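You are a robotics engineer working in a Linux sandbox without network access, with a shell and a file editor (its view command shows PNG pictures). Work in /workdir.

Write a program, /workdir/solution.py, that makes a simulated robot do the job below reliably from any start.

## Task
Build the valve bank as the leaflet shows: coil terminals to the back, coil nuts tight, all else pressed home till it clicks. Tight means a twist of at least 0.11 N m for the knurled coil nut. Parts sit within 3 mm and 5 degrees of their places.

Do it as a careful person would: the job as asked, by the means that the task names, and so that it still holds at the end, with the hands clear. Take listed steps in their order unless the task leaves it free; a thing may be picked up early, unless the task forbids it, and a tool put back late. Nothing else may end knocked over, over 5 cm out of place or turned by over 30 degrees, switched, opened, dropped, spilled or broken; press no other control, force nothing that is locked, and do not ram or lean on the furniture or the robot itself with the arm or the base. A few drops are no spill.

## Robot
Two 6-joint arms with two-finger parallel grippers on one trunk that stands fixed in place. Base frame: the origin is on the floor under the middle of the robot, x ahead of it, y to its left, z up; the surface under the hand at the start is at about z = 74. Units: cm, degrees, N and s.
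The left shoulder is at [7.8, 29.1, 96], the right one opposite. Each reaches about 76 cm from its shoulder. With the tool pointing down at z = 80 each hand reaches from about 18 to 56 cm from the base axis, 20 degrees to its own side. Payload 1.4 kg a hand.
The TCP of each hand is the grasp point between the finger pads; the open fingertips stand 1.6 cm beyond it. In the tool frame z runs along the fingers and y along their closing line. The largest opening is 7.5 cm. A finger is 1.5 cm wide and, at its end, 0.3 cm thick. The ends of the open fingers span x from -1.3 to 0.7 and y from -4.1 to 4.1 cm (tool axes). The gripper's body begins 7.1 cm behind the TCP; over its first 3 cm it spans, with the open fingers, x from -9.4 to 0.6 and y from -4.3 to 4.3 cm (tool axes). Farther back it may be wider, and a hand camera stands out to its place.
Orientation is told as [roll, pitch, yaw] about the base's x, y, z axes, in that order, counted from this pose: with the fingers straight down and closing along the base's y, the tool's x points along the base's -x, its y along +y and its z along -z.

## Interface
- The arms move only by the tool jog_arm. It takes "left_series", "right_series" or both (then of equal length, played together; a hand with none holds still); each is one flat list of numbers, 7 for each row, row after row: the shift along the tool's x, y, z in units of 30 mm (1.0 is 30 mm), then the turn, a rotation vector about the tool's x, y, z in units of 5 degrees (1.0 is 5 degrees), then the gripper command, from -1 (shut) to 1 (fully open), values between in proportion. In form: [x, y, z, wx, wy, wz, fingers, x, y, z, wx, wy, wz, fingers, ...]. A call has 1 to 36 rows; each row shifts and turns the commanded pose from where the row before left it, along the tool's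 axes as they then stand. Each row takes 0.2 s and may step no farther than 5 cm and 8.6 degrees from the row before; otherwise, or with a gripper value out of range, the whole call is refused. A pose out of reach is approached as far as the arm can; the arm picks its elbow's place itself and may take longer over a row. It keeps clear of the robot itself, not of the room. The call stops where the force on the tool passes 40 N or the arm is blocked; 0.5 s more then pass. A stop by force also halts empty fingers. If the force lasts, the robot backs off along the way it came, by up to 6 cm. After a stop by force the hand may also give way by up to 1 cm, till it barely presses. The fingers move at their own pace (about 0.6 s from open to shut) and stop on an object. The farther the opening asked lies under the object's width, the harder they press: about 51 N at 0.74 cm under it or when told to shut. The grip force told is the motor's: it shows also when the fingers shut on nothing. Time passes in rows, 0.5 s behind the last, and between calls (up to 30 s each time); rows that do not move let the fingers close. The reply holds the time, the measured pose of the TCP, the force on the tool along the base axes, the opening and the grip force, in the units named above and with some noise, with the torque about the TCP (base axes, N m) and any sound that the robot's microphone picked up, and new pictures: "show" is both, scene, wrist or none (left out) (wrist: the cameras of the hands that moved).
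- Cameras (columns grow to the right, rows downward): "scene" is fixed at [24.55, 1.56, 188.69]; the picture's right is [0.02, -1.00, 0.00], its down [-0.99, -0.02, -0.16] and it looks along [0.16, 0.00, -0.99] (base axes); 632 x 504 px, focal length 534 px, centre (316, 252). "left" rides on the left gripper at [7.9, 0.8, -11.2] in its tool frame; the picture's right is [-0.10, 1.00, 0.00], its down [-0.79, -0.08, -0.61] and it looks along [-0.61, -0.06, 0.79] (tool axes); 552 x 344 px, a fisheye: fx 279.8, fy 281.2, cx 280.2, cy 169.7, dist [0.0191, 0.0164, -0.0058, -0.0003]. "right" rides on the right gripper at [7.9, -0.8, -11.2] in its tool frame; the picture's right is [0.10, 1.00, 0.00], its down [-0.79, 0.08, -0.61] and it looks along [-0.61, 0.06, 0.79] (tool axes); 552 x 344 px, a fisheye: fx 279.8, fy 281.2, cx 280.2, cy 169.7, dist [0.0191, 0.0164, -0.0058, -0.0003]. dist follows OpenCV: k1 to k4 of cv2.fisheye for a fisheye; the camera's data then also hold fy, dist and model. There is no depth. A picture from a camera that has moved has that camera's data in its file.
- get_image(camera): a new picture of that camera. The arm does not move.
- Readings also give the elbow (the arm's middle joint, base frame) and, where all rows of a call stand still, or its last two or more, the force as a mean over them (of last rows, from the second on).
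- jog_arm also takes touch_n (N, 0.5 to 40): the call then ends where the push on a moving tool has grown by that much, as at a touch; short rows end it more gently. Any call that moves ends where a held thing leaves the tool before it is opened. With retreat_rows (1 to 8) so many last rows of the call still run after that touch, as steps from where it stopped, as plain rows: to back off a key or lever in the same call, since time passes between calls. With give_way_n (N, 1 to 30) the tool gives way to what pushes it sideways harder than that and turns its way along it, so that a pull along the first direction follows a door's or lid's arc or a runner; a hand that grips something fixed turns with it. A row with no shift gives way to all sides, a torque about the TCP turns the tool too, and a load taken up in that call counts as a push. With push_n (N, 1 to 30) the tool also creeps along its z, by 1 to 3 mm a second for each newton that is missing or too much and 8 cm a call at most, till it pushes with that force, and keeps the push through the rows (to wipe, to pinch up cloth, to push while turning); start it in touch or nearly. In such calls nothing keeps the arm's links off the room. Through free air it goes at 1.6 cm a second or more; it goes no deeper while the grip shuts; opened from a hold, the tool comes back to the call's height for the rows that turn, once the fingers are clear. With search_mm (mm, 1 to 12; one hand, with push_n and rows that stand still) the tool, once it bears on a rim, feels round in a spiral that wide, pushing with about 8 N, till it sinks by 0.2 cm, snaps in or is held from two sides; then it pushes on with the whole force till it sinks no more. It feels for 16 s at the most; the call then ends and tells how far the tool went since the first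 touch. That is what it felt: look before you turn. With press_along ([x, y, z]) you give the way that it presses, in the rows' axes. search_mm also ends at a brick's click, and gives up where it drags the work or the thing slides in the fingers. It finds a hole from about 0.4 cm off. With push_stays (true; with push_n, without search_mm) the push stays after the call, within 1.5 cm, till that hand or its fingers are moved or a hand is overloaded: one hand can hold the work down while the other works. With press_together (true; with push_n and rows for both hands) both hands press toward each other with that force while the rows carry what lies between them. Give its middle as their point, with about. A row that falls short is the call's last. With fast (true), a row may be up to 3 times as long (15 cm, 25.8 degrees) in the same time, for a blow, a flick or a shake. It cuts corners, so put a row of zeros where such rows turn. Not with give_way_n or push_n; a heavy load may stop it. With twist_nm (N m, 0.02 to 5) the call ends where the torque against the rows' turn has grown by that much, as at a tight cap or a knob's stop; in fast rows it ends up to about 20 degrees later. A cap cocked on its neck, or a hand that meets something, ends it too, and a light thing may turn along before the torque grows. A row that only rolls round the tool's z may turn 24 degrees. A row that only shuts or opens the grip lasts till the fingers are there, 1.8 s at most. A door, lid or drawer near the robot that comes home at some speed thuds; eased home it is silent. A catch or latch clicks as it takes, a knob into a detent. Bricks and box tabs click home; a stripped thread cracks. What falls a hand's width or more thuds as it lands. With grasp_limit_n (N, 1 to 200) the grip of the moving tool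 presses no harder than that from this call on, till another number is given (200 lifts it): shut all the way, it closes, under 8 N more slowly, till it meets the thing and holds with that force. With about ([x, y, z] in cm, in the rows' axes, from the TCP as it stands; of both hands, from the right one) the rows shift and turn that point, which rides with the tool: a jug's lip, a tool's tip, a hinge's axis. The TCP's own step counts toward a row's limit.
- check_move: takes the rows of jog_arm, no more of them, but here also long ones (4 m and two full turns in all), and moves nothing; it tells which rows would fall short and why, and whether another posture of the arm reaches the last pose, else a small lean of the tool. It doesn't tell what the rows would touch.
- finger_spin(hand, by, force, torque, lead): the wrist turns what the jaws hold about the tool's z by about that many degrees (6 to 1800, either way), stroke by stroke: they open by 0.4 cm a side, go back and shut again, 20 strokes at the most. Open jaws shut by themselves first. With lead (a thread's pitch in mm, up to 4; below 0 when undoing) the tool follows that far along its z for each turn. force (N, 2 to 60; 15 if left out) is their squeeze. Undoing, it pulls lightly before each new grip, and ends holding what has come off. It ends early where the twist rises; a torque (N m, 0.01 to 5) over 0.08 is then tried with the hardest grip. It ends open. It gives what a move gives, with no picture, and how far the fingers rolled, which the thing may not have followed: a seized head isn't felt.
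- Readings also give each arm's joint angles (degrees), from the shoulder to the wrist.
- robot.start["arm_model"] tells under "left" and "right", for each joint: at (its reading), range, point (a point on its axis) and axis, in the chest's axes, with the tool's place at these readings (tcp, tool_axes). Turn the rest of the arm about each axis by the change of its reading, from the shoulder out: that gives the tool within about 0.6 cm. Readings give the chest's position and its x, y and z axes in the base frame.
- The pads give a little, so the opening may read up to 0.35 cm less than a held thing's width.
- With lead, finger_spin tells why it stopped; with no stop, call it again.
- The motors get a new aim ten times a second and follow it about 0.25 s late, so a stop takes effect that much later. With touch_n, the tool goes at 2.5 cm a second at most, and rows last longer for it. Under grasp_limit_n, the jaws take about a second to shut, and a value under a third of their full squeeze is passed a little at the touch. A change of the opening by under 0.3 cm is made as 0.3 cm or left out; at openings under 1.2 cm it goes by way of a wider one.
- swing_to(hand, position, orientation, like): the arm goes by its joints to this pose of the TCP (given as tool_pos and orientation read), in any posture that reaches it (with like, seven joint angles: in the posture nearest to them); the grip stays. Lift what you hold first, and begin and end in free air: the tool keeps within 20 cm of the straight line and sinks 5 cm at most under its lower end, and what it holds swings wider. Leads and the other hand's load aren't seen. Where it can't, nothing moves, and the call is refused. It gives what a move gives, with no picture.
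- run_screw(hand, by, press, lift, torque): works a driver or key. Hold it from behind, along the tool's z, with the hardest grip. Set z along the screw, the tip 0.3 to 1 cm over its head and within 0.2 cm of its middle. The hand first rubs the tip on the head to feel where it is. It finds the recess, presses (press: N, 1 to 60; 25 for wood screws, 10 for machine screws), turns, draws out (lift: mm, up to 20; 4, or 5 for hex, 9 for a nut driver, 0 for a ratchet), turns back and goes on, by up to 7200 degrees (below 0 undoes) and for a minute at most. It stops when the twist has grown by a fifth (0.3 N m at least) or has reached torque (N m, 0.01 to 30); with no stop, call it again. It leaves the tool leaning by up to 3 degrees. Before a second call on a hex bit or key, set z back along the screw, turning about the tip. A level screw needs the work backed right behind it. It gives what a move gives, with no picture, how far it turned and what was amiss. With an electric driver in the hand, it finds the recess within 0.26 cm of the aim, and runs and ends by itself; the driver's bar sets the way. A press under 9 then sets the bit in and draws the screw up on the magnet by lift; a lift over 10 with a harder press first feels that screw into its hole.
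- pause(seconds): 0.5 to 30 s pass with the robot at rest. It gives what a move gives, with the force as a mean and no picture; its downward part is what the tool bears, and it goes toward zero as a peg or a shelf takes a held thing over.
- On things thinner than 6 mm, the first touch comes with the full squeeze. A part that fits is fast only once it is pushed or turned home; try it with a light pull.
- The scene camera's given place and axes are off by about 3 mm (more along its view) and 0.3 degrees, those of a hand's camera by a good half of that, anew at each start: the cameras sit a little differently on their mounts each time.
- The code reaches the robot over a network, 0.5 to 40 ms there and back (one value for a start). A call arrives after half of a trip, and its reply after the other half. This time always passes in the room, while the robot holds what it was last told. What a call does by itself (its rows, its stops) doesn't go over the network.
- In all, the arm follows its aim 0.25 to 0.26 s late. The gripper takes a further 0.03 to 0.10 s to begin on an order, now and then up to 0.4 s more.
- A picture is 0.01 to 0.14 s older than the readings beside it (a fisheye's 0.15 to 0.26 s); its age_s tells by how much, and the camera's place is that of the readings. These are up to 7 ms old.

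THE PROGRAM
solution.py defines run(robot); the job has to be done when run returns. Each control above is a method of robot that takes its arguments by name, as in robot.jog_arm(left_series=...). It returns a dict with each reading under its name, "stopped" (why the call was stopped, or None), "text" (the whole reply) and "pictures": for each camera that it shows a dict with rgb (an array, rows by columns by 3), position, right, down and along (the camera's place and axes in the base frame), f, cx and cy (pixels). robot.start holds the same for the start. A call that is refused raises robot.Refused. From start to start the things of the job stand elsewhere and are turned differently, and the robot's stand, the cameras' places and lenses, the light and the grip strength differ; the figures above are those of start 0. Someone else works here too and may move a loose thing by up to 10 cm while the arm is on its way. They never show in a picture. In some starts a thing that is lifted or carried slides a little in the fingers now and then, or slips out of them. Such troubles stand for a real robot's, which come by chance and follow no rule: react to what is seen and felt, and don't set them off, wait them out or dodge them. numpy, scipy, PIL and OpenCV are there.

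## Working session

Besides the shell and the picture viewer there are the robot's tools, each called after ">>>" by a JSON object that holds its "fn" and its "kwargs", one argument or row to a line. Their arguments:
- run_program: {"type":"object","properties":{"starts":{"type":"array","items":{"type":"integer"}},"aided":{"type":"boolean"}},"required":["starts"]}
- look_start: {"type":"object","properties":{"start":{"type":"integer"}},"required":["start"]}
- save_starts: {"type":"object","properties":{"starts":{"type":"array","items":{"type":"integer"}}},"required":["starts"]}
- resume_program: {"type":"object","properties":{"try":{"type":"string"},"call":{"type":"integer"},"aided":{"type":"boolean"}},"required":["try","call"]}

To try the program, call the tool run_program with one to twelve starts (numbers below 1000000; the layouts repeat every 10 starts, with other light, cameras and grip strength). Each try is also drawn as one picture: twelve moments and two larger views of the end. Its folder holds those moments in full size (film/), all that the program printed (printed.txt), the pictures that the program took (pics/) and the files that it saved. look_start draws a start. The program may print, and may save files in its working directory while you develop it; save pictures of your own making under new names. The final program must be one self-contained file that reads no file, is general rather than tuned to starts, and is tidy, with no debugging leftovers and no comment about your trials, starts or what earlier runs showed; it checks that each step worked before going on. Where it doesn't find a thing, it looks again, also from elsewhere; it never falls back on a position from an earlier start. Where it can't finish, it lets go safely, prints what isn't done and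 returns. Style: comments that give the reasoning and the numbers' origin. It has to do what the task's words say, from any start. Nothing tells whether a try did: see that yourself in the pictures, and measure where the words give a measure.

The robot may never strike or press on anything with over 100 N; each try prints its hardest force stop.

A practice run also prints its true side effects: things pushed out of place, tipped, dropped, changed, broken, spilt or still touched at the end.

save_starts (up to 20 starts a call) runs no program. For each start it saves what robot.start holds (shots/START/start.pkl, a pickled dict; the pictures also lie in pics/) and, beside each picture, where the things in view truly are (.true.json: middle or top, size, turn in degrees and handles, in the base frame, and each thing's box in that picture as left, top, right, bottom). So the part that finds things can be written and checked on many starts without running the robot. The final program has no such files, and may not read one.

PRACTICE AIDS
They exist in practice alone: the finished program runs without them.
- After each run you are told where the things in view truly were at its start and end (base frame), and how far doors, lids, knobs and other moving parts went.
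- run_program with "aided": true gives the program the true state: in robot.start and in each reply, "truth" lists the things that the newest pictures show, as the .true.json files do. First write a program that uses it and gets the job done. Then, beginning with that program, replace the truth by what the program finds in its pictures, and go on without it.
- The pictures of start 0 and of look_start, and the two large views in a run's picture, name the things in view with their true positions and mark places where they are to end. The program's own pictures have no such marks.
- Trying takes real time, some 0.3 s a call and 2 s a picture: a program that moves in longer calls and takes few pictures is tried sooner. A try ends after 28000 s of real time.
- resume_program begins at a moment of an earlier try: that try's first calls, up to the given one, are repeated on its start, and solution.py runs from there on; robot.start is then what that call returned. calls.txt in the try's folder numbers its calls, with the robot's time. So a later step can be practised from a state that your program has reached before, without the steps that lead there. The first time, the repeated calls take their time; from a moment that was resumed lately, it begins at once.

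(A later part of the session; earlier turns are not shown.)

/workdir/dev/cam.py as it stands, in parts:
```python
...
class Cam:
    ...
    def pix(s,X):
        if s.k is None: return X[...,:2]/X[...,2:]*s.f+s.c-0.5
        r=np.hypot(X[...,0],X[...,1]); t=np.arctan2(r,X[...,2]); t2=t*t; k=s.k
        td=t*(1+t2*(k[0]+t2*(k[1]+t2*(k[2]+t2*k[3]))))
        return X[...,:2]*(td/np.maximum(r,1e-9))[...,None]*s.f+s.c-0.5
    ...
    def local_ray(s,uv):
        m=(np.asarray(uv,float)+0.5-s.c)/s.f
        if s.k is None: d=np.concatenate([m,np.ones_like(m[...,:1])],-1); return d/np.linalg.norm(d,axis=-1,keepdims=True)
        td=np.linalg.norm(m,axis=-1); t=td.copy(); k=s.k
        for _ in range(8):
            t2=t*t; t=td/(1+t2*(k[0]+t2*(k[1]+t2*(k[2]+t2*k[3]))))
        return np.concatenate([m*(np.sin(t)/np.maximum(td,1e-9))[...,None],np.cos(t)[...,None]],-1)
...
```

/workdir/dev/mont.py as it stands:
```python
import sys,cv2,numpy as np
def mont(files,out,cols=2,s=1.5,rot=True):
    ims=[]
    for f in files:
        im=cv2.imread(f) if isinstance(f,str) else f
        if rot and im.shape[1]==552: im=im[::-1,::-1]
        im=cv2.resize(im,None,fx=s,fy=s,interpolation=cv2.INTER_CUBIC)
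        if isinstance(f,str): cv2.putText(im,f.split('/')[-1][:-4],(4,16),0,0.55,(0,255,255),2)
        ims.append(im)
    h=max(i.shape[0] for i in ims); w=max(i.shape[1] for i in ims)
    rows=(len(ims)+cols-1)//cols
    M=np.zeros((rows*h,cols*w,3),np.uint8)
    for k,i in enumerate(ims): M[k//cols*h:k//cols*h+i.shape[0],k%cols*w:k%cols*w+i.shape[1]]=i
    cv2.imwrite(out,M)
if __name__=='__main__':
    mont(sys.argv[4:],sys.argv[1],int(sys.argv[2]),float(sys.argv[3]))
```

View /workdir/v/m.png

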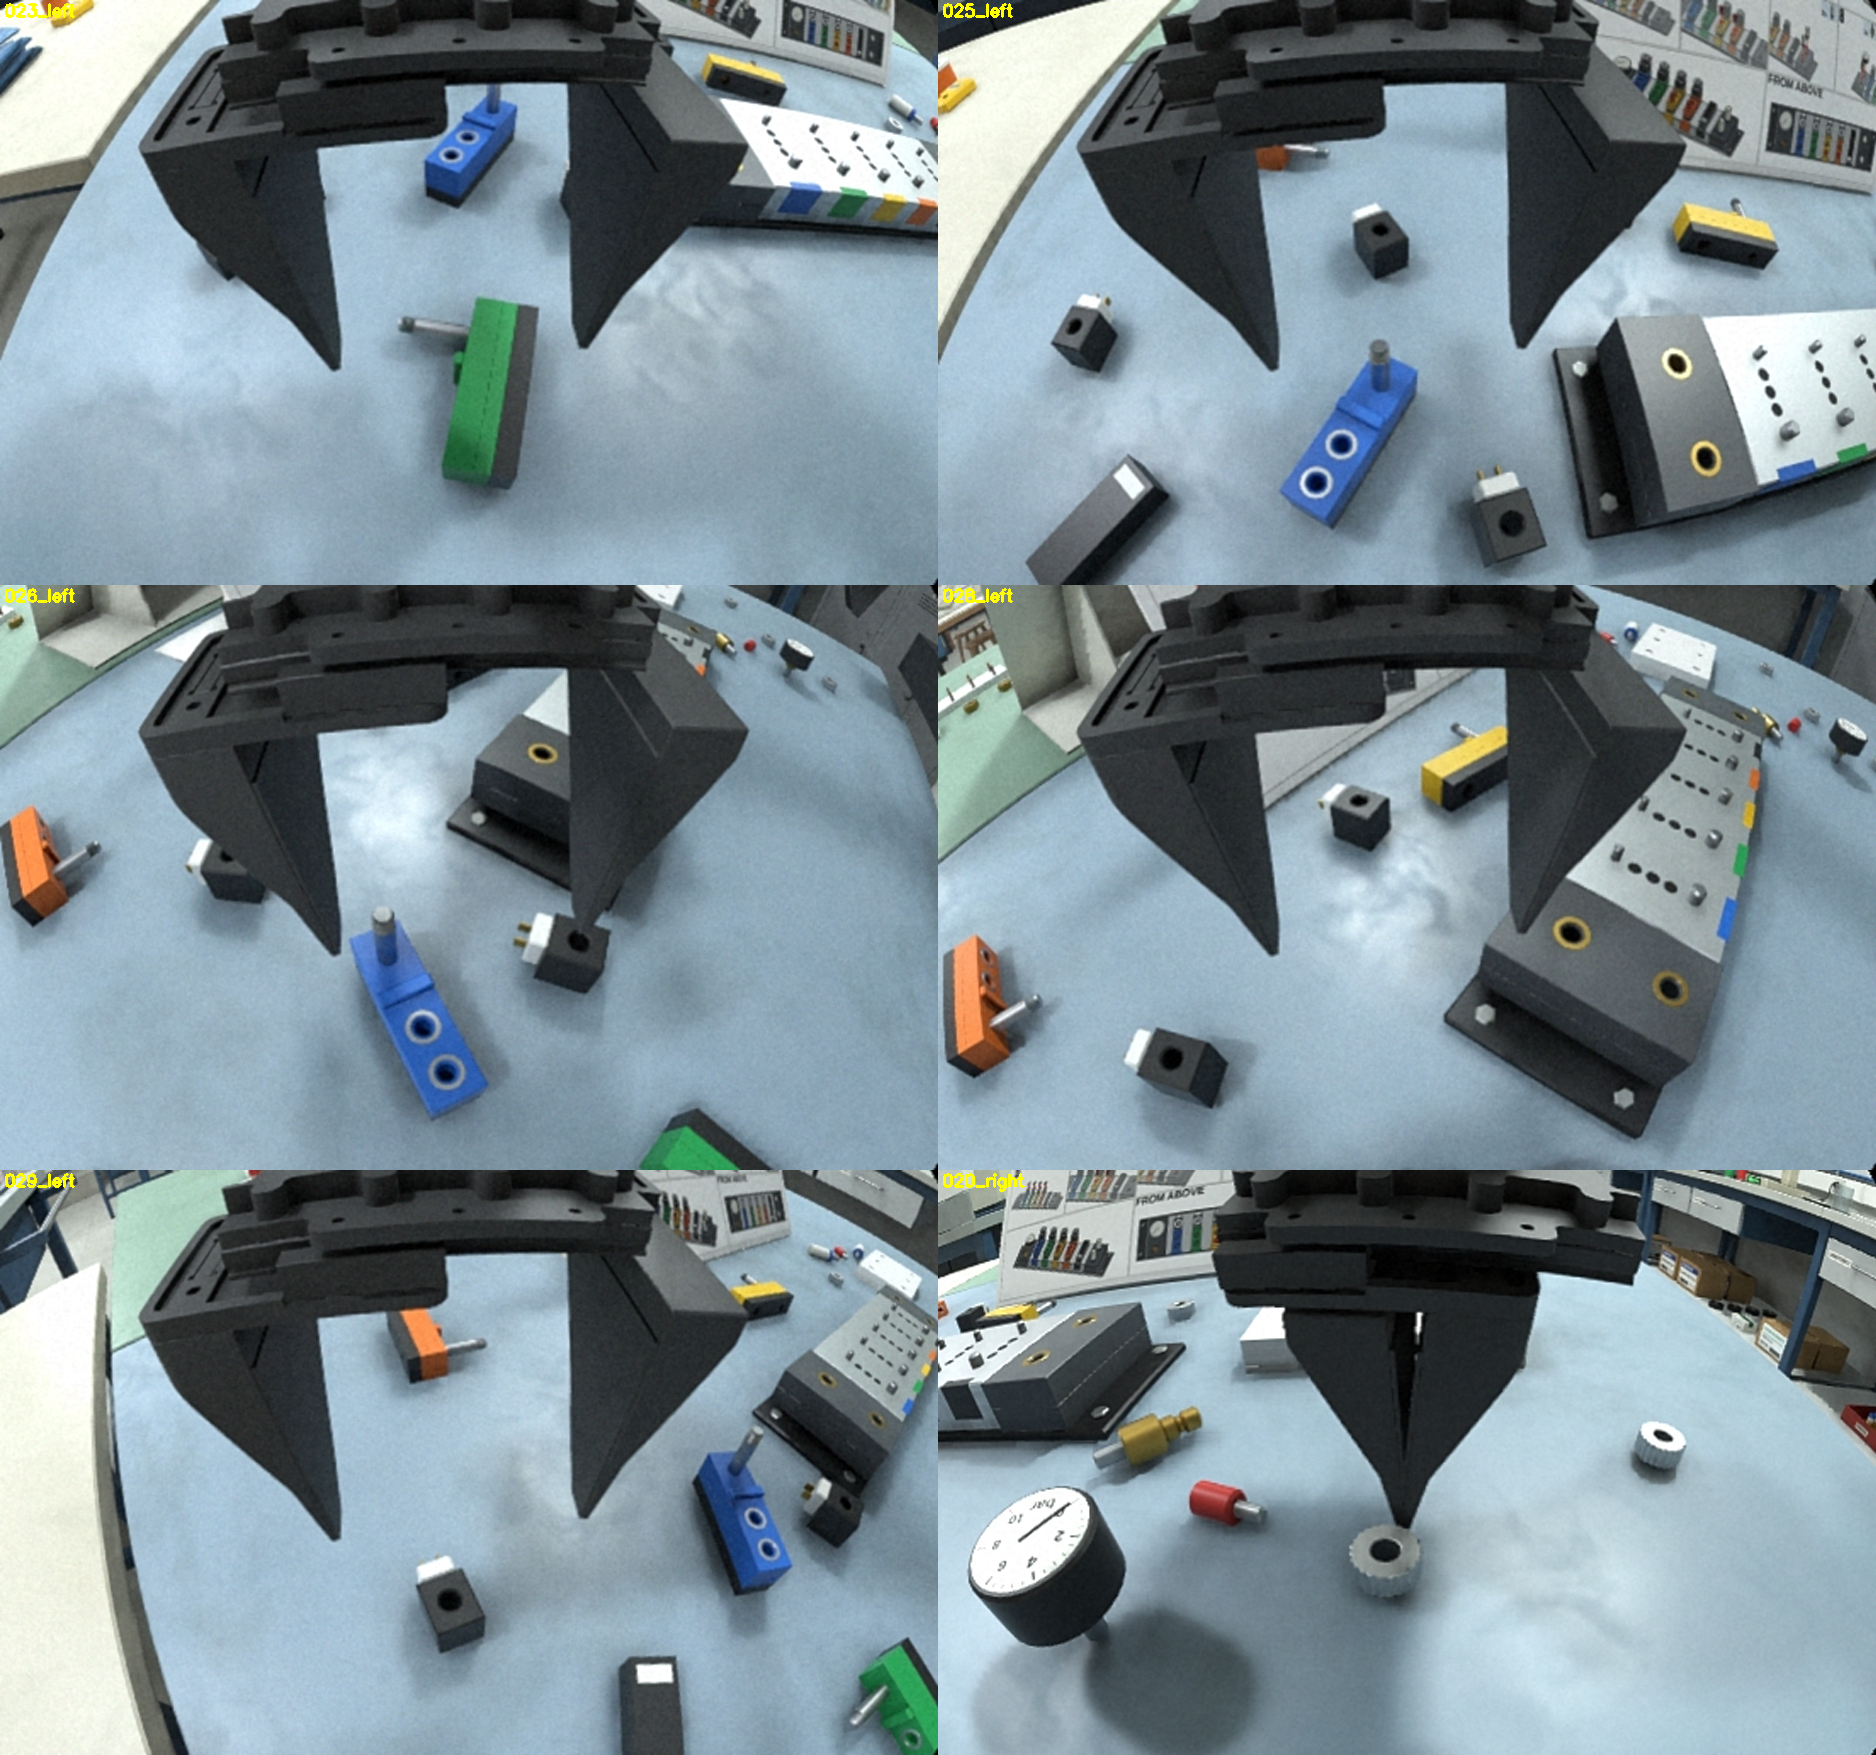

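```bash
cd /workdir/dev; cat > eng.py <<'EOF'
import numpy as np, cv2
from scipy.spatial.transform import Rotation as Rot
from cam import Cam
COL=dict(table=(140,165,190),black=(48,48,50),hole=(20,20,22),grey=(88,90,94),alu=(215,220,224),white=(232,232,228),
 steel=(150,152,155),brass=(185,150,60),blue=(45,90,200),green=(45,140,70),yellow=(228,182,40),orange=(228,105,48),red=(195,40,42),cream=(210,210,200))
def LOGC(c): return np.log(np.asarray(c,np.float32)+25)
def T(R=None,p=(0,0,0)):
    M=np.eye(4); M[:3,3]=p
    if R is not None: M[:3,:3]=R
    return M
def inv(M): return T(M[:3,:3].T,-M[:3,:3].T@M[:3,3])
def app(M,P): return np.asarray(P,float)@M[:3,:3].T+M[:3,3]
def rv(v): return Rot.from_rotvec(np.radians(v)).as_matrix()
def lg(R): return np.degrees(Rot.from_matrix(R).as_rotvec())
def box(x,y,z,c): return ('box',x[0],y[0],z[0],x[1],y[1],z[1],c)
def cyl(x,y,r,z,c): return ('cyl',x-r,y-r,z[0],x+r,y+r,z[1],c)
class Solid:
    def __init__(s,prims):
        s.prims=prims
        s.lo=np.array([p[1:4] for p in prims],float); s.hi=np.array([p[4:7] for p in prims],float)
        s.round=np.array([p[0]=='cyl' for p in prims]); s.col=np.array([COL[p[7]] for p in prims],float)
        s.mid=(s.lo+s.hi)/2; s.rad=(s.hi-s.lo)[:,0]/2
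    def cast(s,o,D):
        """first hit: distance, primitive, face (0 x,1 y,2 z,3 mantle)"""
        D=np.where(np.abs(D)<1e-9,1e-9,D)
        a=(s.lo-o)/D[:,None]; b=(s.hi-o)/D[:,None]
        near=np.minimum(a,b); far=np.maximum(a,b)
        r=s.round
        if r.any():
            w=o[:2]-s.mid[r,:2]; A=(D[:,:2]**2).sum(1)[:,None]; B=D[:,:2]@w.T; C=(w*w).sum(1)-s.rad[r]**2
            disc=B*B-A*C; root=np.sqrt(np.maximum(disc,0))
            near[:,r,0]=np.where(disc>0,(-B-root)/A,np.inf); far[:,r,0]=(-B+root)/A
            near[:,r,1]=-np.inf; far[:,r,1]=np.inf
        tn=near.max(2); tn[(tn>far.min(2))|(tn<0)]=np.inf
        k=tn.argmin(1); i=np.arange(len(D)); t=tn[i,k]
        return t,np.where(np.isfinite(t),k,-1),near[i,k].argmax(1)
    def outline(s,eye,step):
        P=[];D=[]
        def line(a,b):
            L=np.linalg.norm(b-a)
            if L<0.12: return
            n=max(1,int(L/step)); P.append(a+(b-a)*((np.arange(n)+.5)/n)[:,None]); D.append(np.tile((b-a)/L,(n,1)))
        for lo,hi,m,r,rd in zip(s.lo,s.hi,s.mid,s.rad,s.round):
            flat=hi[2]-lo[2]<0.05
            if rd:
                n=max(8,int(2*np.pi*r/step)); a=(np.arange(n)+.5)*2*np.pi/n; c,sn=np.cos(a),np.sin(a)
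                for z in (hi[2],) if flat else (lo[2],hi[2]):
                    P.append(np.column_stack([m[0]+r*c,m[1]+r*sn,0*a+z])); D.append(np.column_stack([-sn,c,0*a]))
                w=eye[:2]-m[:2]; d=np.linalg.norm(w)
                for sg in (1,-1):
                    a=np.arctan2(w[1],w[0])+sg*np.arccos(min(1,r/max(d,1e-6))); xy=m[:2]+r*np.array([np.cos(a),np.sin(a)])
                    line(np.r_[xy,lo[2]],np.r_[xy,hi[2]])
            else:
                for ax in range(3):
                    u,v=[k for k in range(3) if k!=ax]
                    for cu in (lo[u],hi[u]) if hi[u]-lo[u]>0.05 else (hi[u] if eye[u]>m[u] else lo[u],):
                        for cv in (lo[v],hi[v]) if hi[v]-lo[v]>0.05 else (hi[v] if eye[v]>m[v] else lo[v],):
                            a=lo.copy();a[u]=cu;a[v]=cv;b=a.copy();b[ax]=hi[ax];line(a,b)
        return np.vstack(P),np.vstack(D)
def edges(cam,solid,M,px=5.0,mask=None,bg='table',step=None):
    """M: part->camera. visible edge samples"""
    eye=inv(M)[:3,3]; dist=np.linalg.norm(np.clip(eye,solid.lo.min(0),solid.hi.max(0))-eye)
    step=step or px*dist/cam.f[0]
    P,D=solid.outline(eye,step); idx=np.arange(len(P))
    X=app(M,P); uv=cam.pix(X); h,w=cam.rgb.shape[:2]
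    ok=(uv[:,0]>4)&(uv[:,0]<w-5)&(uv[:,1]>4)&(uv[:,1]<h-5)&(X[:,2]>1)
    if mask is not None: ok[ok]=~mask[np.rint(uv[ok,1]).astype(int),np.rint(uv[ok,0]).astype(int)]
    P,D,uv,idx=P[ok],D[ok],uv[ok],idx[ok]
    V=P-eye; L=np.linalg.norm(V,axis=1); V/=L[:,None]
    t,_,_=solid.cast(eye,V); ok=t>L-0.06
    P,D,uv,V,L,idx=P[ok],D[ok],uv[ok],V[ok],L[ok],idx[ok]
    tg=cam.pix(app(M,P+0.01*D))-uv; n=np.column_stack([-tg[:,1],tg[:,0]]); n/=np.maximum(np.linalg.norm(n,axis=1),1e-9)[:,None]
    side=[solid.cast(eye,cam.local_ray(uv+k*n)@M[:3,:3]) for k in (-1.3,1.3)]
    cols=[np.where(k[:,None]>=0,solid.col[k],COL[bg]) for _,k,_ in side]
    d=LOGC(cols[1])-LOGC(cols[0]); mag=np.linalg.norm(d,axis=1)
    (t0,k0,f0),(t1,k1,f1)=side
    crease=(f0!=f1)|(np.abs(np.minimum(t0,999)-np.minimum(t1,999))>0.5)
    ok=((mag>0.05)|crease)&((k0>=0)|(k1>=0))
    return dict(P=P[ok],n=n[ok],uv=uv[ok],d=d[ok],idx=idx[ok],k=np.column_stack([k0,k1])[ok],step=step,eye=eye)
def profile(cam,E,reach,blur):
    if not hasattr(cam,'cache'): cam.cache={}
    if blur not in cam.cache: cam.cache[blur]=cv2.GaussianBlur(cam.rgb.astype(np.float32),(0,0),blur)
    s=np.arange(-reach-1,reach+1.01,0.5); tg=np.column_stack([-E['n'][:,1],E['n'][:,0]])
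    acc=0
    for o in (-1,0,1):
        uv=((E['uv']+o*tg)[:,None]+s[:,None]*E['n'][:,None]).astype(np.float32)
        acc=acc+cv2.remap(cam.cache[blur],uv[...,0],uv[...,1],cv2.INTER_LINEAR,borderMode=cv2.BORDER_REPLICATE)/3
    g=(acc[:,4:]-acc[:,:-4])/((acc[:,4:]+acc[:,:-4]).mean(1,keepdims=True)/2+25)
    mag=np.linalg.norm(E['d'],axis=1); u=E['d']/np.maximum(mag,1e-6)[:,None]
    resp=np.where((mag>0.45)[:,None],np.einsum('nsc,nc->ns',g,u),np.linalg.norm(g,axis=2)*0.7)
    return s[2:-2],resp
def measure(cam,E,reach,blur=0.6):
    s,r=profile(cam,E,reach,blur)
    peak=(r[:,1:-1]>=r[:,:-2])&(r[:,1:-1]>r[:,2:])
    val=np.where(peak,np.sqrt(np.maximum(r[:,1:-1],0))*np.exp(-0.5*(s[1:-1]/reach)**2*1.5),0)
    j=val.argmax(1)+1; i=np.arange(len(j)); a,b,c=r[i,j-1],r[i,j],r[i,j+1]
    off=s[j]+0.25*(a-c)/np.minimum(a-2*b+c,-1e-6)
    w=np.where(val.max(1)>0,np.clip((b-0.04)/0.25,0,1),0)
    return np.where(w>0,off,0),w
def nudge(M,d,c):
    """M moved by d (cm, deg) in part frame about c"""
    R=rv(d[3:]); return M@T(R,d[:3]+c-R@c)
def fit(cam,solid,M,sig=(1,1,1,5,5,5),reaches=(8,5,3,2),mask=None,centre=None,px=5):
    c=(solid.lo.min(0)+solid.hi.max(0))/2 if centre is None else centre
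    M0=M; x=np.zeros(6); W0=np.diag(1/np.asarray(sig,float)**2)
    for reach in reaches:
        E=edges(cam,solid,M,px,mask)
        if len(E['P'])<8: return M,0,E
        off,w=measure(cam,E,reach); tgt=E['uv']+off[:,None]*E['n']
        for it in range(6):
            r=((cam.pix(app(M,E['P']))-tgt)*E['n']).sum(1)
            Jm=np.column_stack([((cam.pix(app(nudge(M0,x+1e-3*e,c),E['P']))-tgt)*E['n']).sum(1)-r for e in np.eye(6)])/1e-3
            sc=max(0.6,reach/2*0.7**it); ww=w/(1+(r/sc)**2)**2/1.0
            x=x-np.linalg.solve(Jm.T@(Jm*ww[:,None])+W0,Jm.T@(ww*r)+W0@x); M=nudge(M0,x,c)
    r=((cam.pix(app(M,E['P']))-tgt)*E['n']).sum(1); E.update(r=r,w=w,tgt=tgt,ww=ww,J=Jm)
    return M,float(np.mean(w*(np.abs(r)<1))),E
def draw(cam,Es,s=3,crop=True,pad=20):
    im=cv2.resize(np.ascontiguousarray(cam.rgb[...,::-1]),None,fx=s,fy=s,interpolation=cv2.INTER_CUBIC)
    for E,M in Es:
        uv=cam.pix(app(M,E['P']))
        good=(np.abs(E['r'])<1)&(E['w']>0.3) if 'r' in E else np.ones(len(uv),bool)
        for p,g in zip(uv,good): cv2.circle(im,tuple(np.rint((p+.5)*s-.5).astype(int)),1,(0,255,0) if g else (255,0,255),-1)
    if crop:
        uv=np.vstack([E['uv'] for E,_ in Es]); a=np.maximum(uv.min(0)-pad,0).astype(int)*s; b=(uv.max(0)+pad).astype(int)*s
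        im=im[a[1]:b[1],a[0]:b[0]]
    return im[::-1,::-1] if cam.k is not None else im
def camT(cam): return T(cam.R,cam.p)
def shift_search(cam,solid,M,rng,mask=None,px=6):
    """best shift in the part's xy plane"""
    E=edges(cam,solid,M,px,mask)
    if len(E['P'])<8: return M,0
    im=cv2.GaussianBlur(LOGC(cam.rgb),(0,0),1.5); gx=cv2.Sobel(im,-1,1,0)/8; gy=cv2.Sobel(im,-1,0,1)/8
    mag=np.linalg.norm(E['d'],axis=1); k=mag>0.45; u=(E['d'][k]/mag[k,None]); P=E['P'][k]; n=E['n'][k]
    best=(-1e9,)
    g=np.arange(-rng,rng+.01,0.12); S=np.stack(np.meshgrid(g,g,[0.]),-1).reshape(-1,3)
    for yaw in (-3,-1.5,0,1.5,3):
        Q=P@rv([0,0,yaw]).T
        uv=cam.pix(app(M,Q[None]+S[:,None])).astype(np.float32)
        r=sum((cv2.remap(G,uv[...,0],uv[...,1],cv2.INTER_LINEAR)*u).sum(2)*n[:,a] for a,G in enumerate((gx,gy)))
        sc=np.clip(r,-0.1,0.15).mean(1); j=sc.argmax()
        if sc[j]>best[0]: best=(sc[j],T(rv([0,0,yaw]),S[j]))
    return M@best[1],best[0]
EOF
cat > models.py <<'EOF'
from eng import *
MD=dict(pitch=4.8,top=3.0,wx=4.5,ly=12.35,ey=17.5,ex=4.6,etop=3.02,py=19.4,px=4.7,pz=0.4,ry=14.9,rx=2.4,rr=0.85,rh=0.45,hp=1.0,hr=0.37,
  fx=-2.2,fr=0.42,fh=0.7,bx=2.2,br=0.28,bh=0.7,lw=1.4,ld=0.6,lh=1.6,sx=3.4,sy=18.4,sr=0.4,sh=0.3,x0=0.0)
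def manifold(d=MD):
    g=type('o',(),d); P=[box((g.x0-g.wx,g.x0+g.wx),(-g.ly,g.ly),(g.pz,g.top),'alu'),box((g.x0-g.px,g.x0+g.px),(-g.py,g.py),(0,g.pz),'black')]
    for s in (1,-1):
        P.append(box((g.x0-g.ex,g.x0+g.ex),sorted((s*g.ly,s*g.ey)),(g.pz,g.etop),'grey'))
        for t in (1,-1):
            P+=[cyl(t*g.rx,s*g.ry,g.rr,(g.etop,g.etop+.01),'brass'),cyl(t*g.rx,s*g.ry,g.rh,(g.etop,g.etop+.02),'hole'),cyl(g.x0+t*g.sx,s*g.sy,g.sr,(g.pz,g.pz+g.sh),'alu')]
    for i,c in enumerate(('blue','green','yellow','orange','black')):
        y=(2-i)*g.pitch
        P+=[cyl(k*g.hp,y,g.hr,(g.top,g.top+.01),'black') for k in (-1,0,1)]
        P+=[cyl(g.fx,y,g.fr,(g.top,g.top+g.fh),'steel'),cyl(g.bx,y,g.br,(g.top,g.top+g.bh),'steel')]
        P+=[box((g.x0-g.wx-.01,g.x0-g.wx+g.ld),(y-g.lw,y+g.lw),(g.top-g.lh,g.top+.01),c)]
    return Solid(P)
EOF
cat > t1.py <<'EOF'
import pickle,time
from models import *
from mont import mont
np.set_printoptions(precision=2,suppress=True,linewidth=200)
L=pickle.load(open('../runs/003_start0/log.pkl','rb'))
S=manifold()
c=Cam(L[-1]['reply']['pictures']['scene'])
M,q,E=fit(c,S,inv(camT(c))@T(rv([0,0,0.5]),[48.1,-2.5,74]),sig=(1,1,.01,.01,.01,3),reaches=(3,2,2))
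W=camT(c)@M; print(W[:3,3],lg(W[:3,:3]),q)
ims=[draw(c,[(E,M)],4)];out=[]
masks={}
for s in ('left','right'):
    st=np.array([e['reply']['pictures'][s]['rgb'] for e in L if e['tag']=='rand' and e['side']==s]).max(3)
    masks[s]=cv2.dilate((np.percentile(st,70,axis=0)<110).astype(np.uint8),np.ones((7,7)))>0
pickle.dump(masks,open('masks.pkl','wb'))
for i,e in enumerate(L):
    s=e['side']
    if s not in e['reply']['pictures']: continue
    c=Cam(e['reply']['pictures'][s]); t=time.time()
    best=None
    for dz in (0,-1,-2):
        M,sc=shift_search(c,S,inv(camT(c))@W@T(p=[0,0,-dz]),2.2,masks[s],px=10)
        M,q,E=fit(c,S,M,mask=masks[s],reaches=(10,7,5,3,2))
        if best is None or q>best[1]: best=(M,q,E)
        if q>0.6: break
    M,q,E=best
    C=W@inv(M); out.append((i,M,q))
    if e['tag']=='rand' and i%3==0: print(i,s,round(q,2),len(E['P']),C[:3,3]-c.p,lg(C[:3,:3]@c.R.T),round(time.time()-t,1))
    if i in (3,4,6,160,161): ims.append(draw(c,[(E,M)],2))
pickle.dump((W,out),open('cal003.pkl','wb'))
print(np.sort([o[2] for o in out]))
mont(ims,'../v/m.png',2,1,False)
EOF
time python3 t1.py
```

```text
[48.05 -2.45 74.  ] [ 0.   -0.    0.27] 0.6595155000686646
3 right 0.61 528 [-0.31  0.4  -0.92] [-2.4   0.47 -1.54] 0.4
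6 right 0.51 718 [ 0.55 -0.28 -1.08] [-1.7   1.85 -1.9 ] 1.8
9 right 0.54 1344 [-1.07 -0.03 -2.11] [ 0.79 -0.54 -2.67] 2.4
12 right 0.51 613 [ 0.9  -0.59 -1.22] [-0.91  1.64 -2.5 ] 1.4
15 right 0.78 671 [ 0.56 -0.56 -0.48] [-0.1   3.4  -1.89] 0.9
18 right 0.67 1033 [-1.72 -0.64 -1.75] [ 1.63 -0.71 -3.3 ] 0.4
21 right 0.57 1118 [ 0.19 -0.76 -0.88] [ 0.48  1.75 -1.65] 2.4
24 right 0.54 772 [-0.81 -0.19 -2.53] [ 1.41 -0.63 -2.32] 1.4
27 right 0.6 946 [ 0.07 -0.17 -0.86] [-0.3   0.19 -2.25] 1.8
30 right 0.63 1033 [ 1.08 -0.76 -1.21] [-1.21  2.17 -2.1 ] 1.2
159 left 0.57 1120 [ 0.28 -0.43 -0.79] [-0.13  2.21  2.96] 2.2
162 left 0.58 761 [ 1.06 -0.34 -0.66] [1.26 4.46 3.38] 1.4
165 left 0.65 1051 [ 0.55 -0.34 -0.59] [0.14 2.24 3.04] 0.7
168 left 0.61 816 [-0.26  0.3  -1.33] [-0.27  2.71  3.69] 1.1
171 left 0.56 858 [ 0.32 -0.18 -1.02] [0.84 1.51 3.16] 1.9
174 left 0.68 669 [-0.31 -0.42 -1.34] [-0.55  4.28  3.72] 1.1
177 left 0.49 755 [-0.55 -0.26 -1.77] [-0.87  1.41  3.54] 1.5
180 left 0.65 595 [ 1.94 -0.1  -1.51] [0.98 2.84 4.  ] 1.0
183 left 0.65 896 [ 0.13 -0.53 -0.63] [0.63 2.91 3.16] 1.3
186 left 0.53 765 [-0.17  0.08 -1.33] [-0.44  1.85  3.49] 1.7
[0.49 0.51 0.51 0.51 0.51 0.51 0.53 0.53 0.53 0.54 0.54 0.54 0.55 0.55 0.56 0.56 0.56 0.56 0.57 0.57 0.57 0.57 0.57 0.57 0.58 0.58 0.58 0.58 0.58 0.58 0.58 0.58 0.58 0.58 0.59 0.59 0.59 0.59 0.59
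 0.59 0.59 0.59 0.59 0.59 0.59 0.59 0.59 0.59 0.59 0.59 0.6  0.6  0.6  0.6  0.6  0.6  0.6  0.6  0.6  0.6  0.6  0.6  0.6  0.6  0.61 0.61 0.61 0.61 0.61 0.61 0.61 0.61 0.61 0.61 0.62 0.62 0.62 0.62
 0.62 0.62 0.63 0.63 0.63 0.63 0.63 0.64 0.65 0.65 0.65 0.65 0.66 0.66 0.67 0.67 0.68 0.69 0.7  0.7  0.71 0.73 0.75 0.78]
real	2m40.039s
user	2m32.913s
sys	0m14.235s
```

View /workdir/v/m.png

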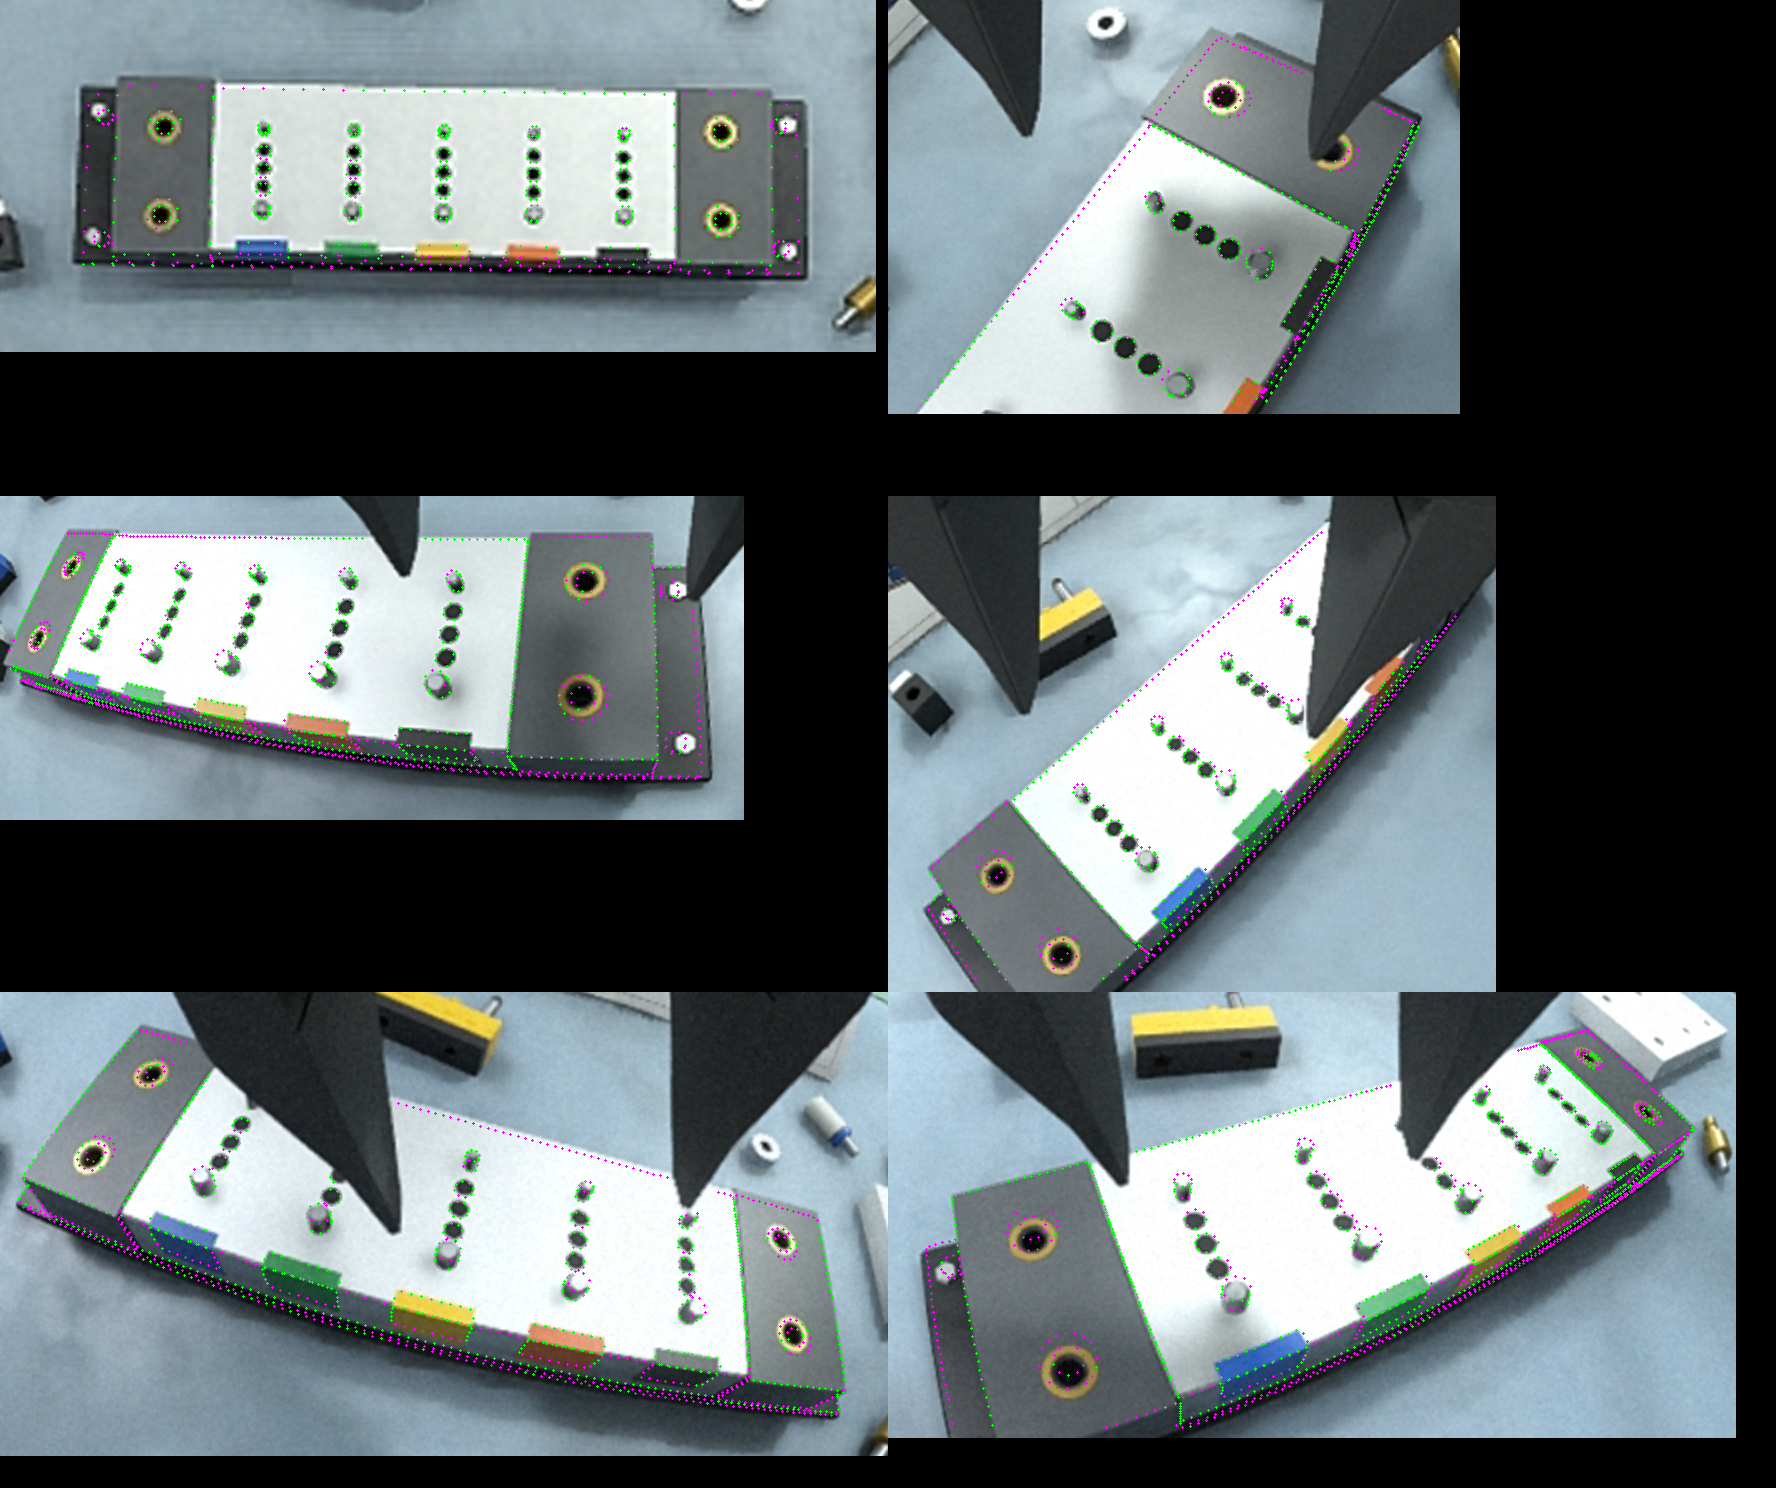

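```bash
cd /workdir/dev; cat > dims.py <<'EOF'
from eng import *
def fitdims(views,build,d,fixed=(),reaches=(8,6,4,3,2,2),prior=0.5,px=6,sig=(1,1,1,5,5,5)):
    """views: list of [cam,M,mask]"""
    d=dict(d); keys=[k for k in d if k not in fixed]
    for reach in reaches:
        S=build(d); Sp=[build({**d,k:d[k]+1e-5}) for k in keys]; c=(S.lo.min(0)+S.hi.max(0))/2
        H=np.eye(len(keys))/prior**2; g=np.zeros(len(keys)); back=[]; qs=[]
        for v in views:
            cam,M,mask=v
            E=edges(cam,S,M,px,mask)
            if len(E['P'])<8: back.append(None); continue
            off,w=measure(cam,E,reach); r=-off; n0=len(S.outline(E['eye'],E['step'])[0])
            ww=w/(1+(r/(reach/2))**2)**2; qs.append(np.mean(w*(np.abs(r)<1)))
            f=lambda M,P:((cam.pix(app(M,P))-E['uv'])*E['n']).sum(1)
            Jp=np.column_stack([f(nudge(M,1e-3*e,c),E['P']) for e in np.eye(6)])/1e-3
            cols=[]
            for s in Sp:
                P=s.outline(E['eye'],E['step'])[0]
                cols.append(f(M,P[E['idx']])/1e-5 if len(P)==n0 else 0*r)
            Jd=np.column_stack(cols)
            A=np.linalg.inv(Jp.T@(Jp*ww[:,None])+np.diag(1/np.array(sig,float)**2)); B=Jp.T@(Jd*ww[:,None]); b=Jp.T@(ww*r)
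            H+=Jd.T@(Jd*ww[:,None])-B.T@A@B; g+=Jd.T@(ww*r)-B.T@A@b; back.append((A,B,b))
        dx=-np.linalg.solve(H,g)
        for k,x in zip(keys,dx): d[k]=float(d[k]+x)
        for v,bk in zip(views,back):
            if bk: A,B,b=bk; v[1]=nudge(v[1],-A@(b+B@dx),c)
        print(reach,round(np.mean(qs),3),np.abs(dx).max().round(3),flush=True)
    sd=np.sqrt(np.diag(np.linalg.inv(H)))
    print(', '.join(f'{k}={d[k]:.3f}'+(f'(±{s:.2f})' if s>0.02 else '') for k,s in zip(keys,sd)))
    return d
EOF
cat > t2.py <<'EOF'
import pickle,time
from models import *
from dims import *
from mont import mont
L=pickle.load(open('../runs/003_start0/log.pkl','rb')); masks=pickle.load(open('masks.pkl','rb'))
W,out=pickle.load(open('cal003.pkl','rb'))
V=[[Cam(L[i]['reply']['pictures'][L[i]['side']]),M,masks[L[i]['side']]] for i,M,q in out if L[i]['tag']=='rand'][::2]
d=dict(MD,py=19.7,sy=18.7,fh=0.55,bh=0.55,ex=4.7,ey=17.4,rr=0.8,px=4.9)
d=fitdims(V,manifold,d,fixed=('pitch','top'),reaches=(8,6,5,4,3,3,2,2),px=8)
pickle.dump(d,open('md.pkl','wb'))
S=manifold(d); ims=[]
for v in V[1:4]+V[16:19]:
    M,q,E=fit(v[0],S,v[1],mask=v[2],reaches=(3,2)); ims.append(draw(v[0],[(E,M)],2))
mont(ims,'../v/m.png',2,0.8,False)
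EOF
time python3 t2.py
```

```text
8 0.589 0.468
6 0.757 0.112
5 0.79 0.124
4 0.813 0.057
3 0.826 0.051
3 0.83 0.044
2 0.832 0.023
2 0.83 0.019
wx=4.545, ly=12.318, ey=17.535, ex=4.723, etop=3.036, py=19.933, px=5.063, pz=0.003, ry=14.771, rx=2.383, rr=0.826, rh=0.475, hp=0.996, hr=0.339, fx=-2.288, fr=0.393, fh=0.851, bx=2.078, br=0.236, bh=0.373, lw=1.401, ld=0.603, lh=2.210, sx=3.464, sy=18.851, sr=0.379, sh=0.335, x0=0.043
real	0m32.998s
user	0m32.687s
sys	0m0.332s
```

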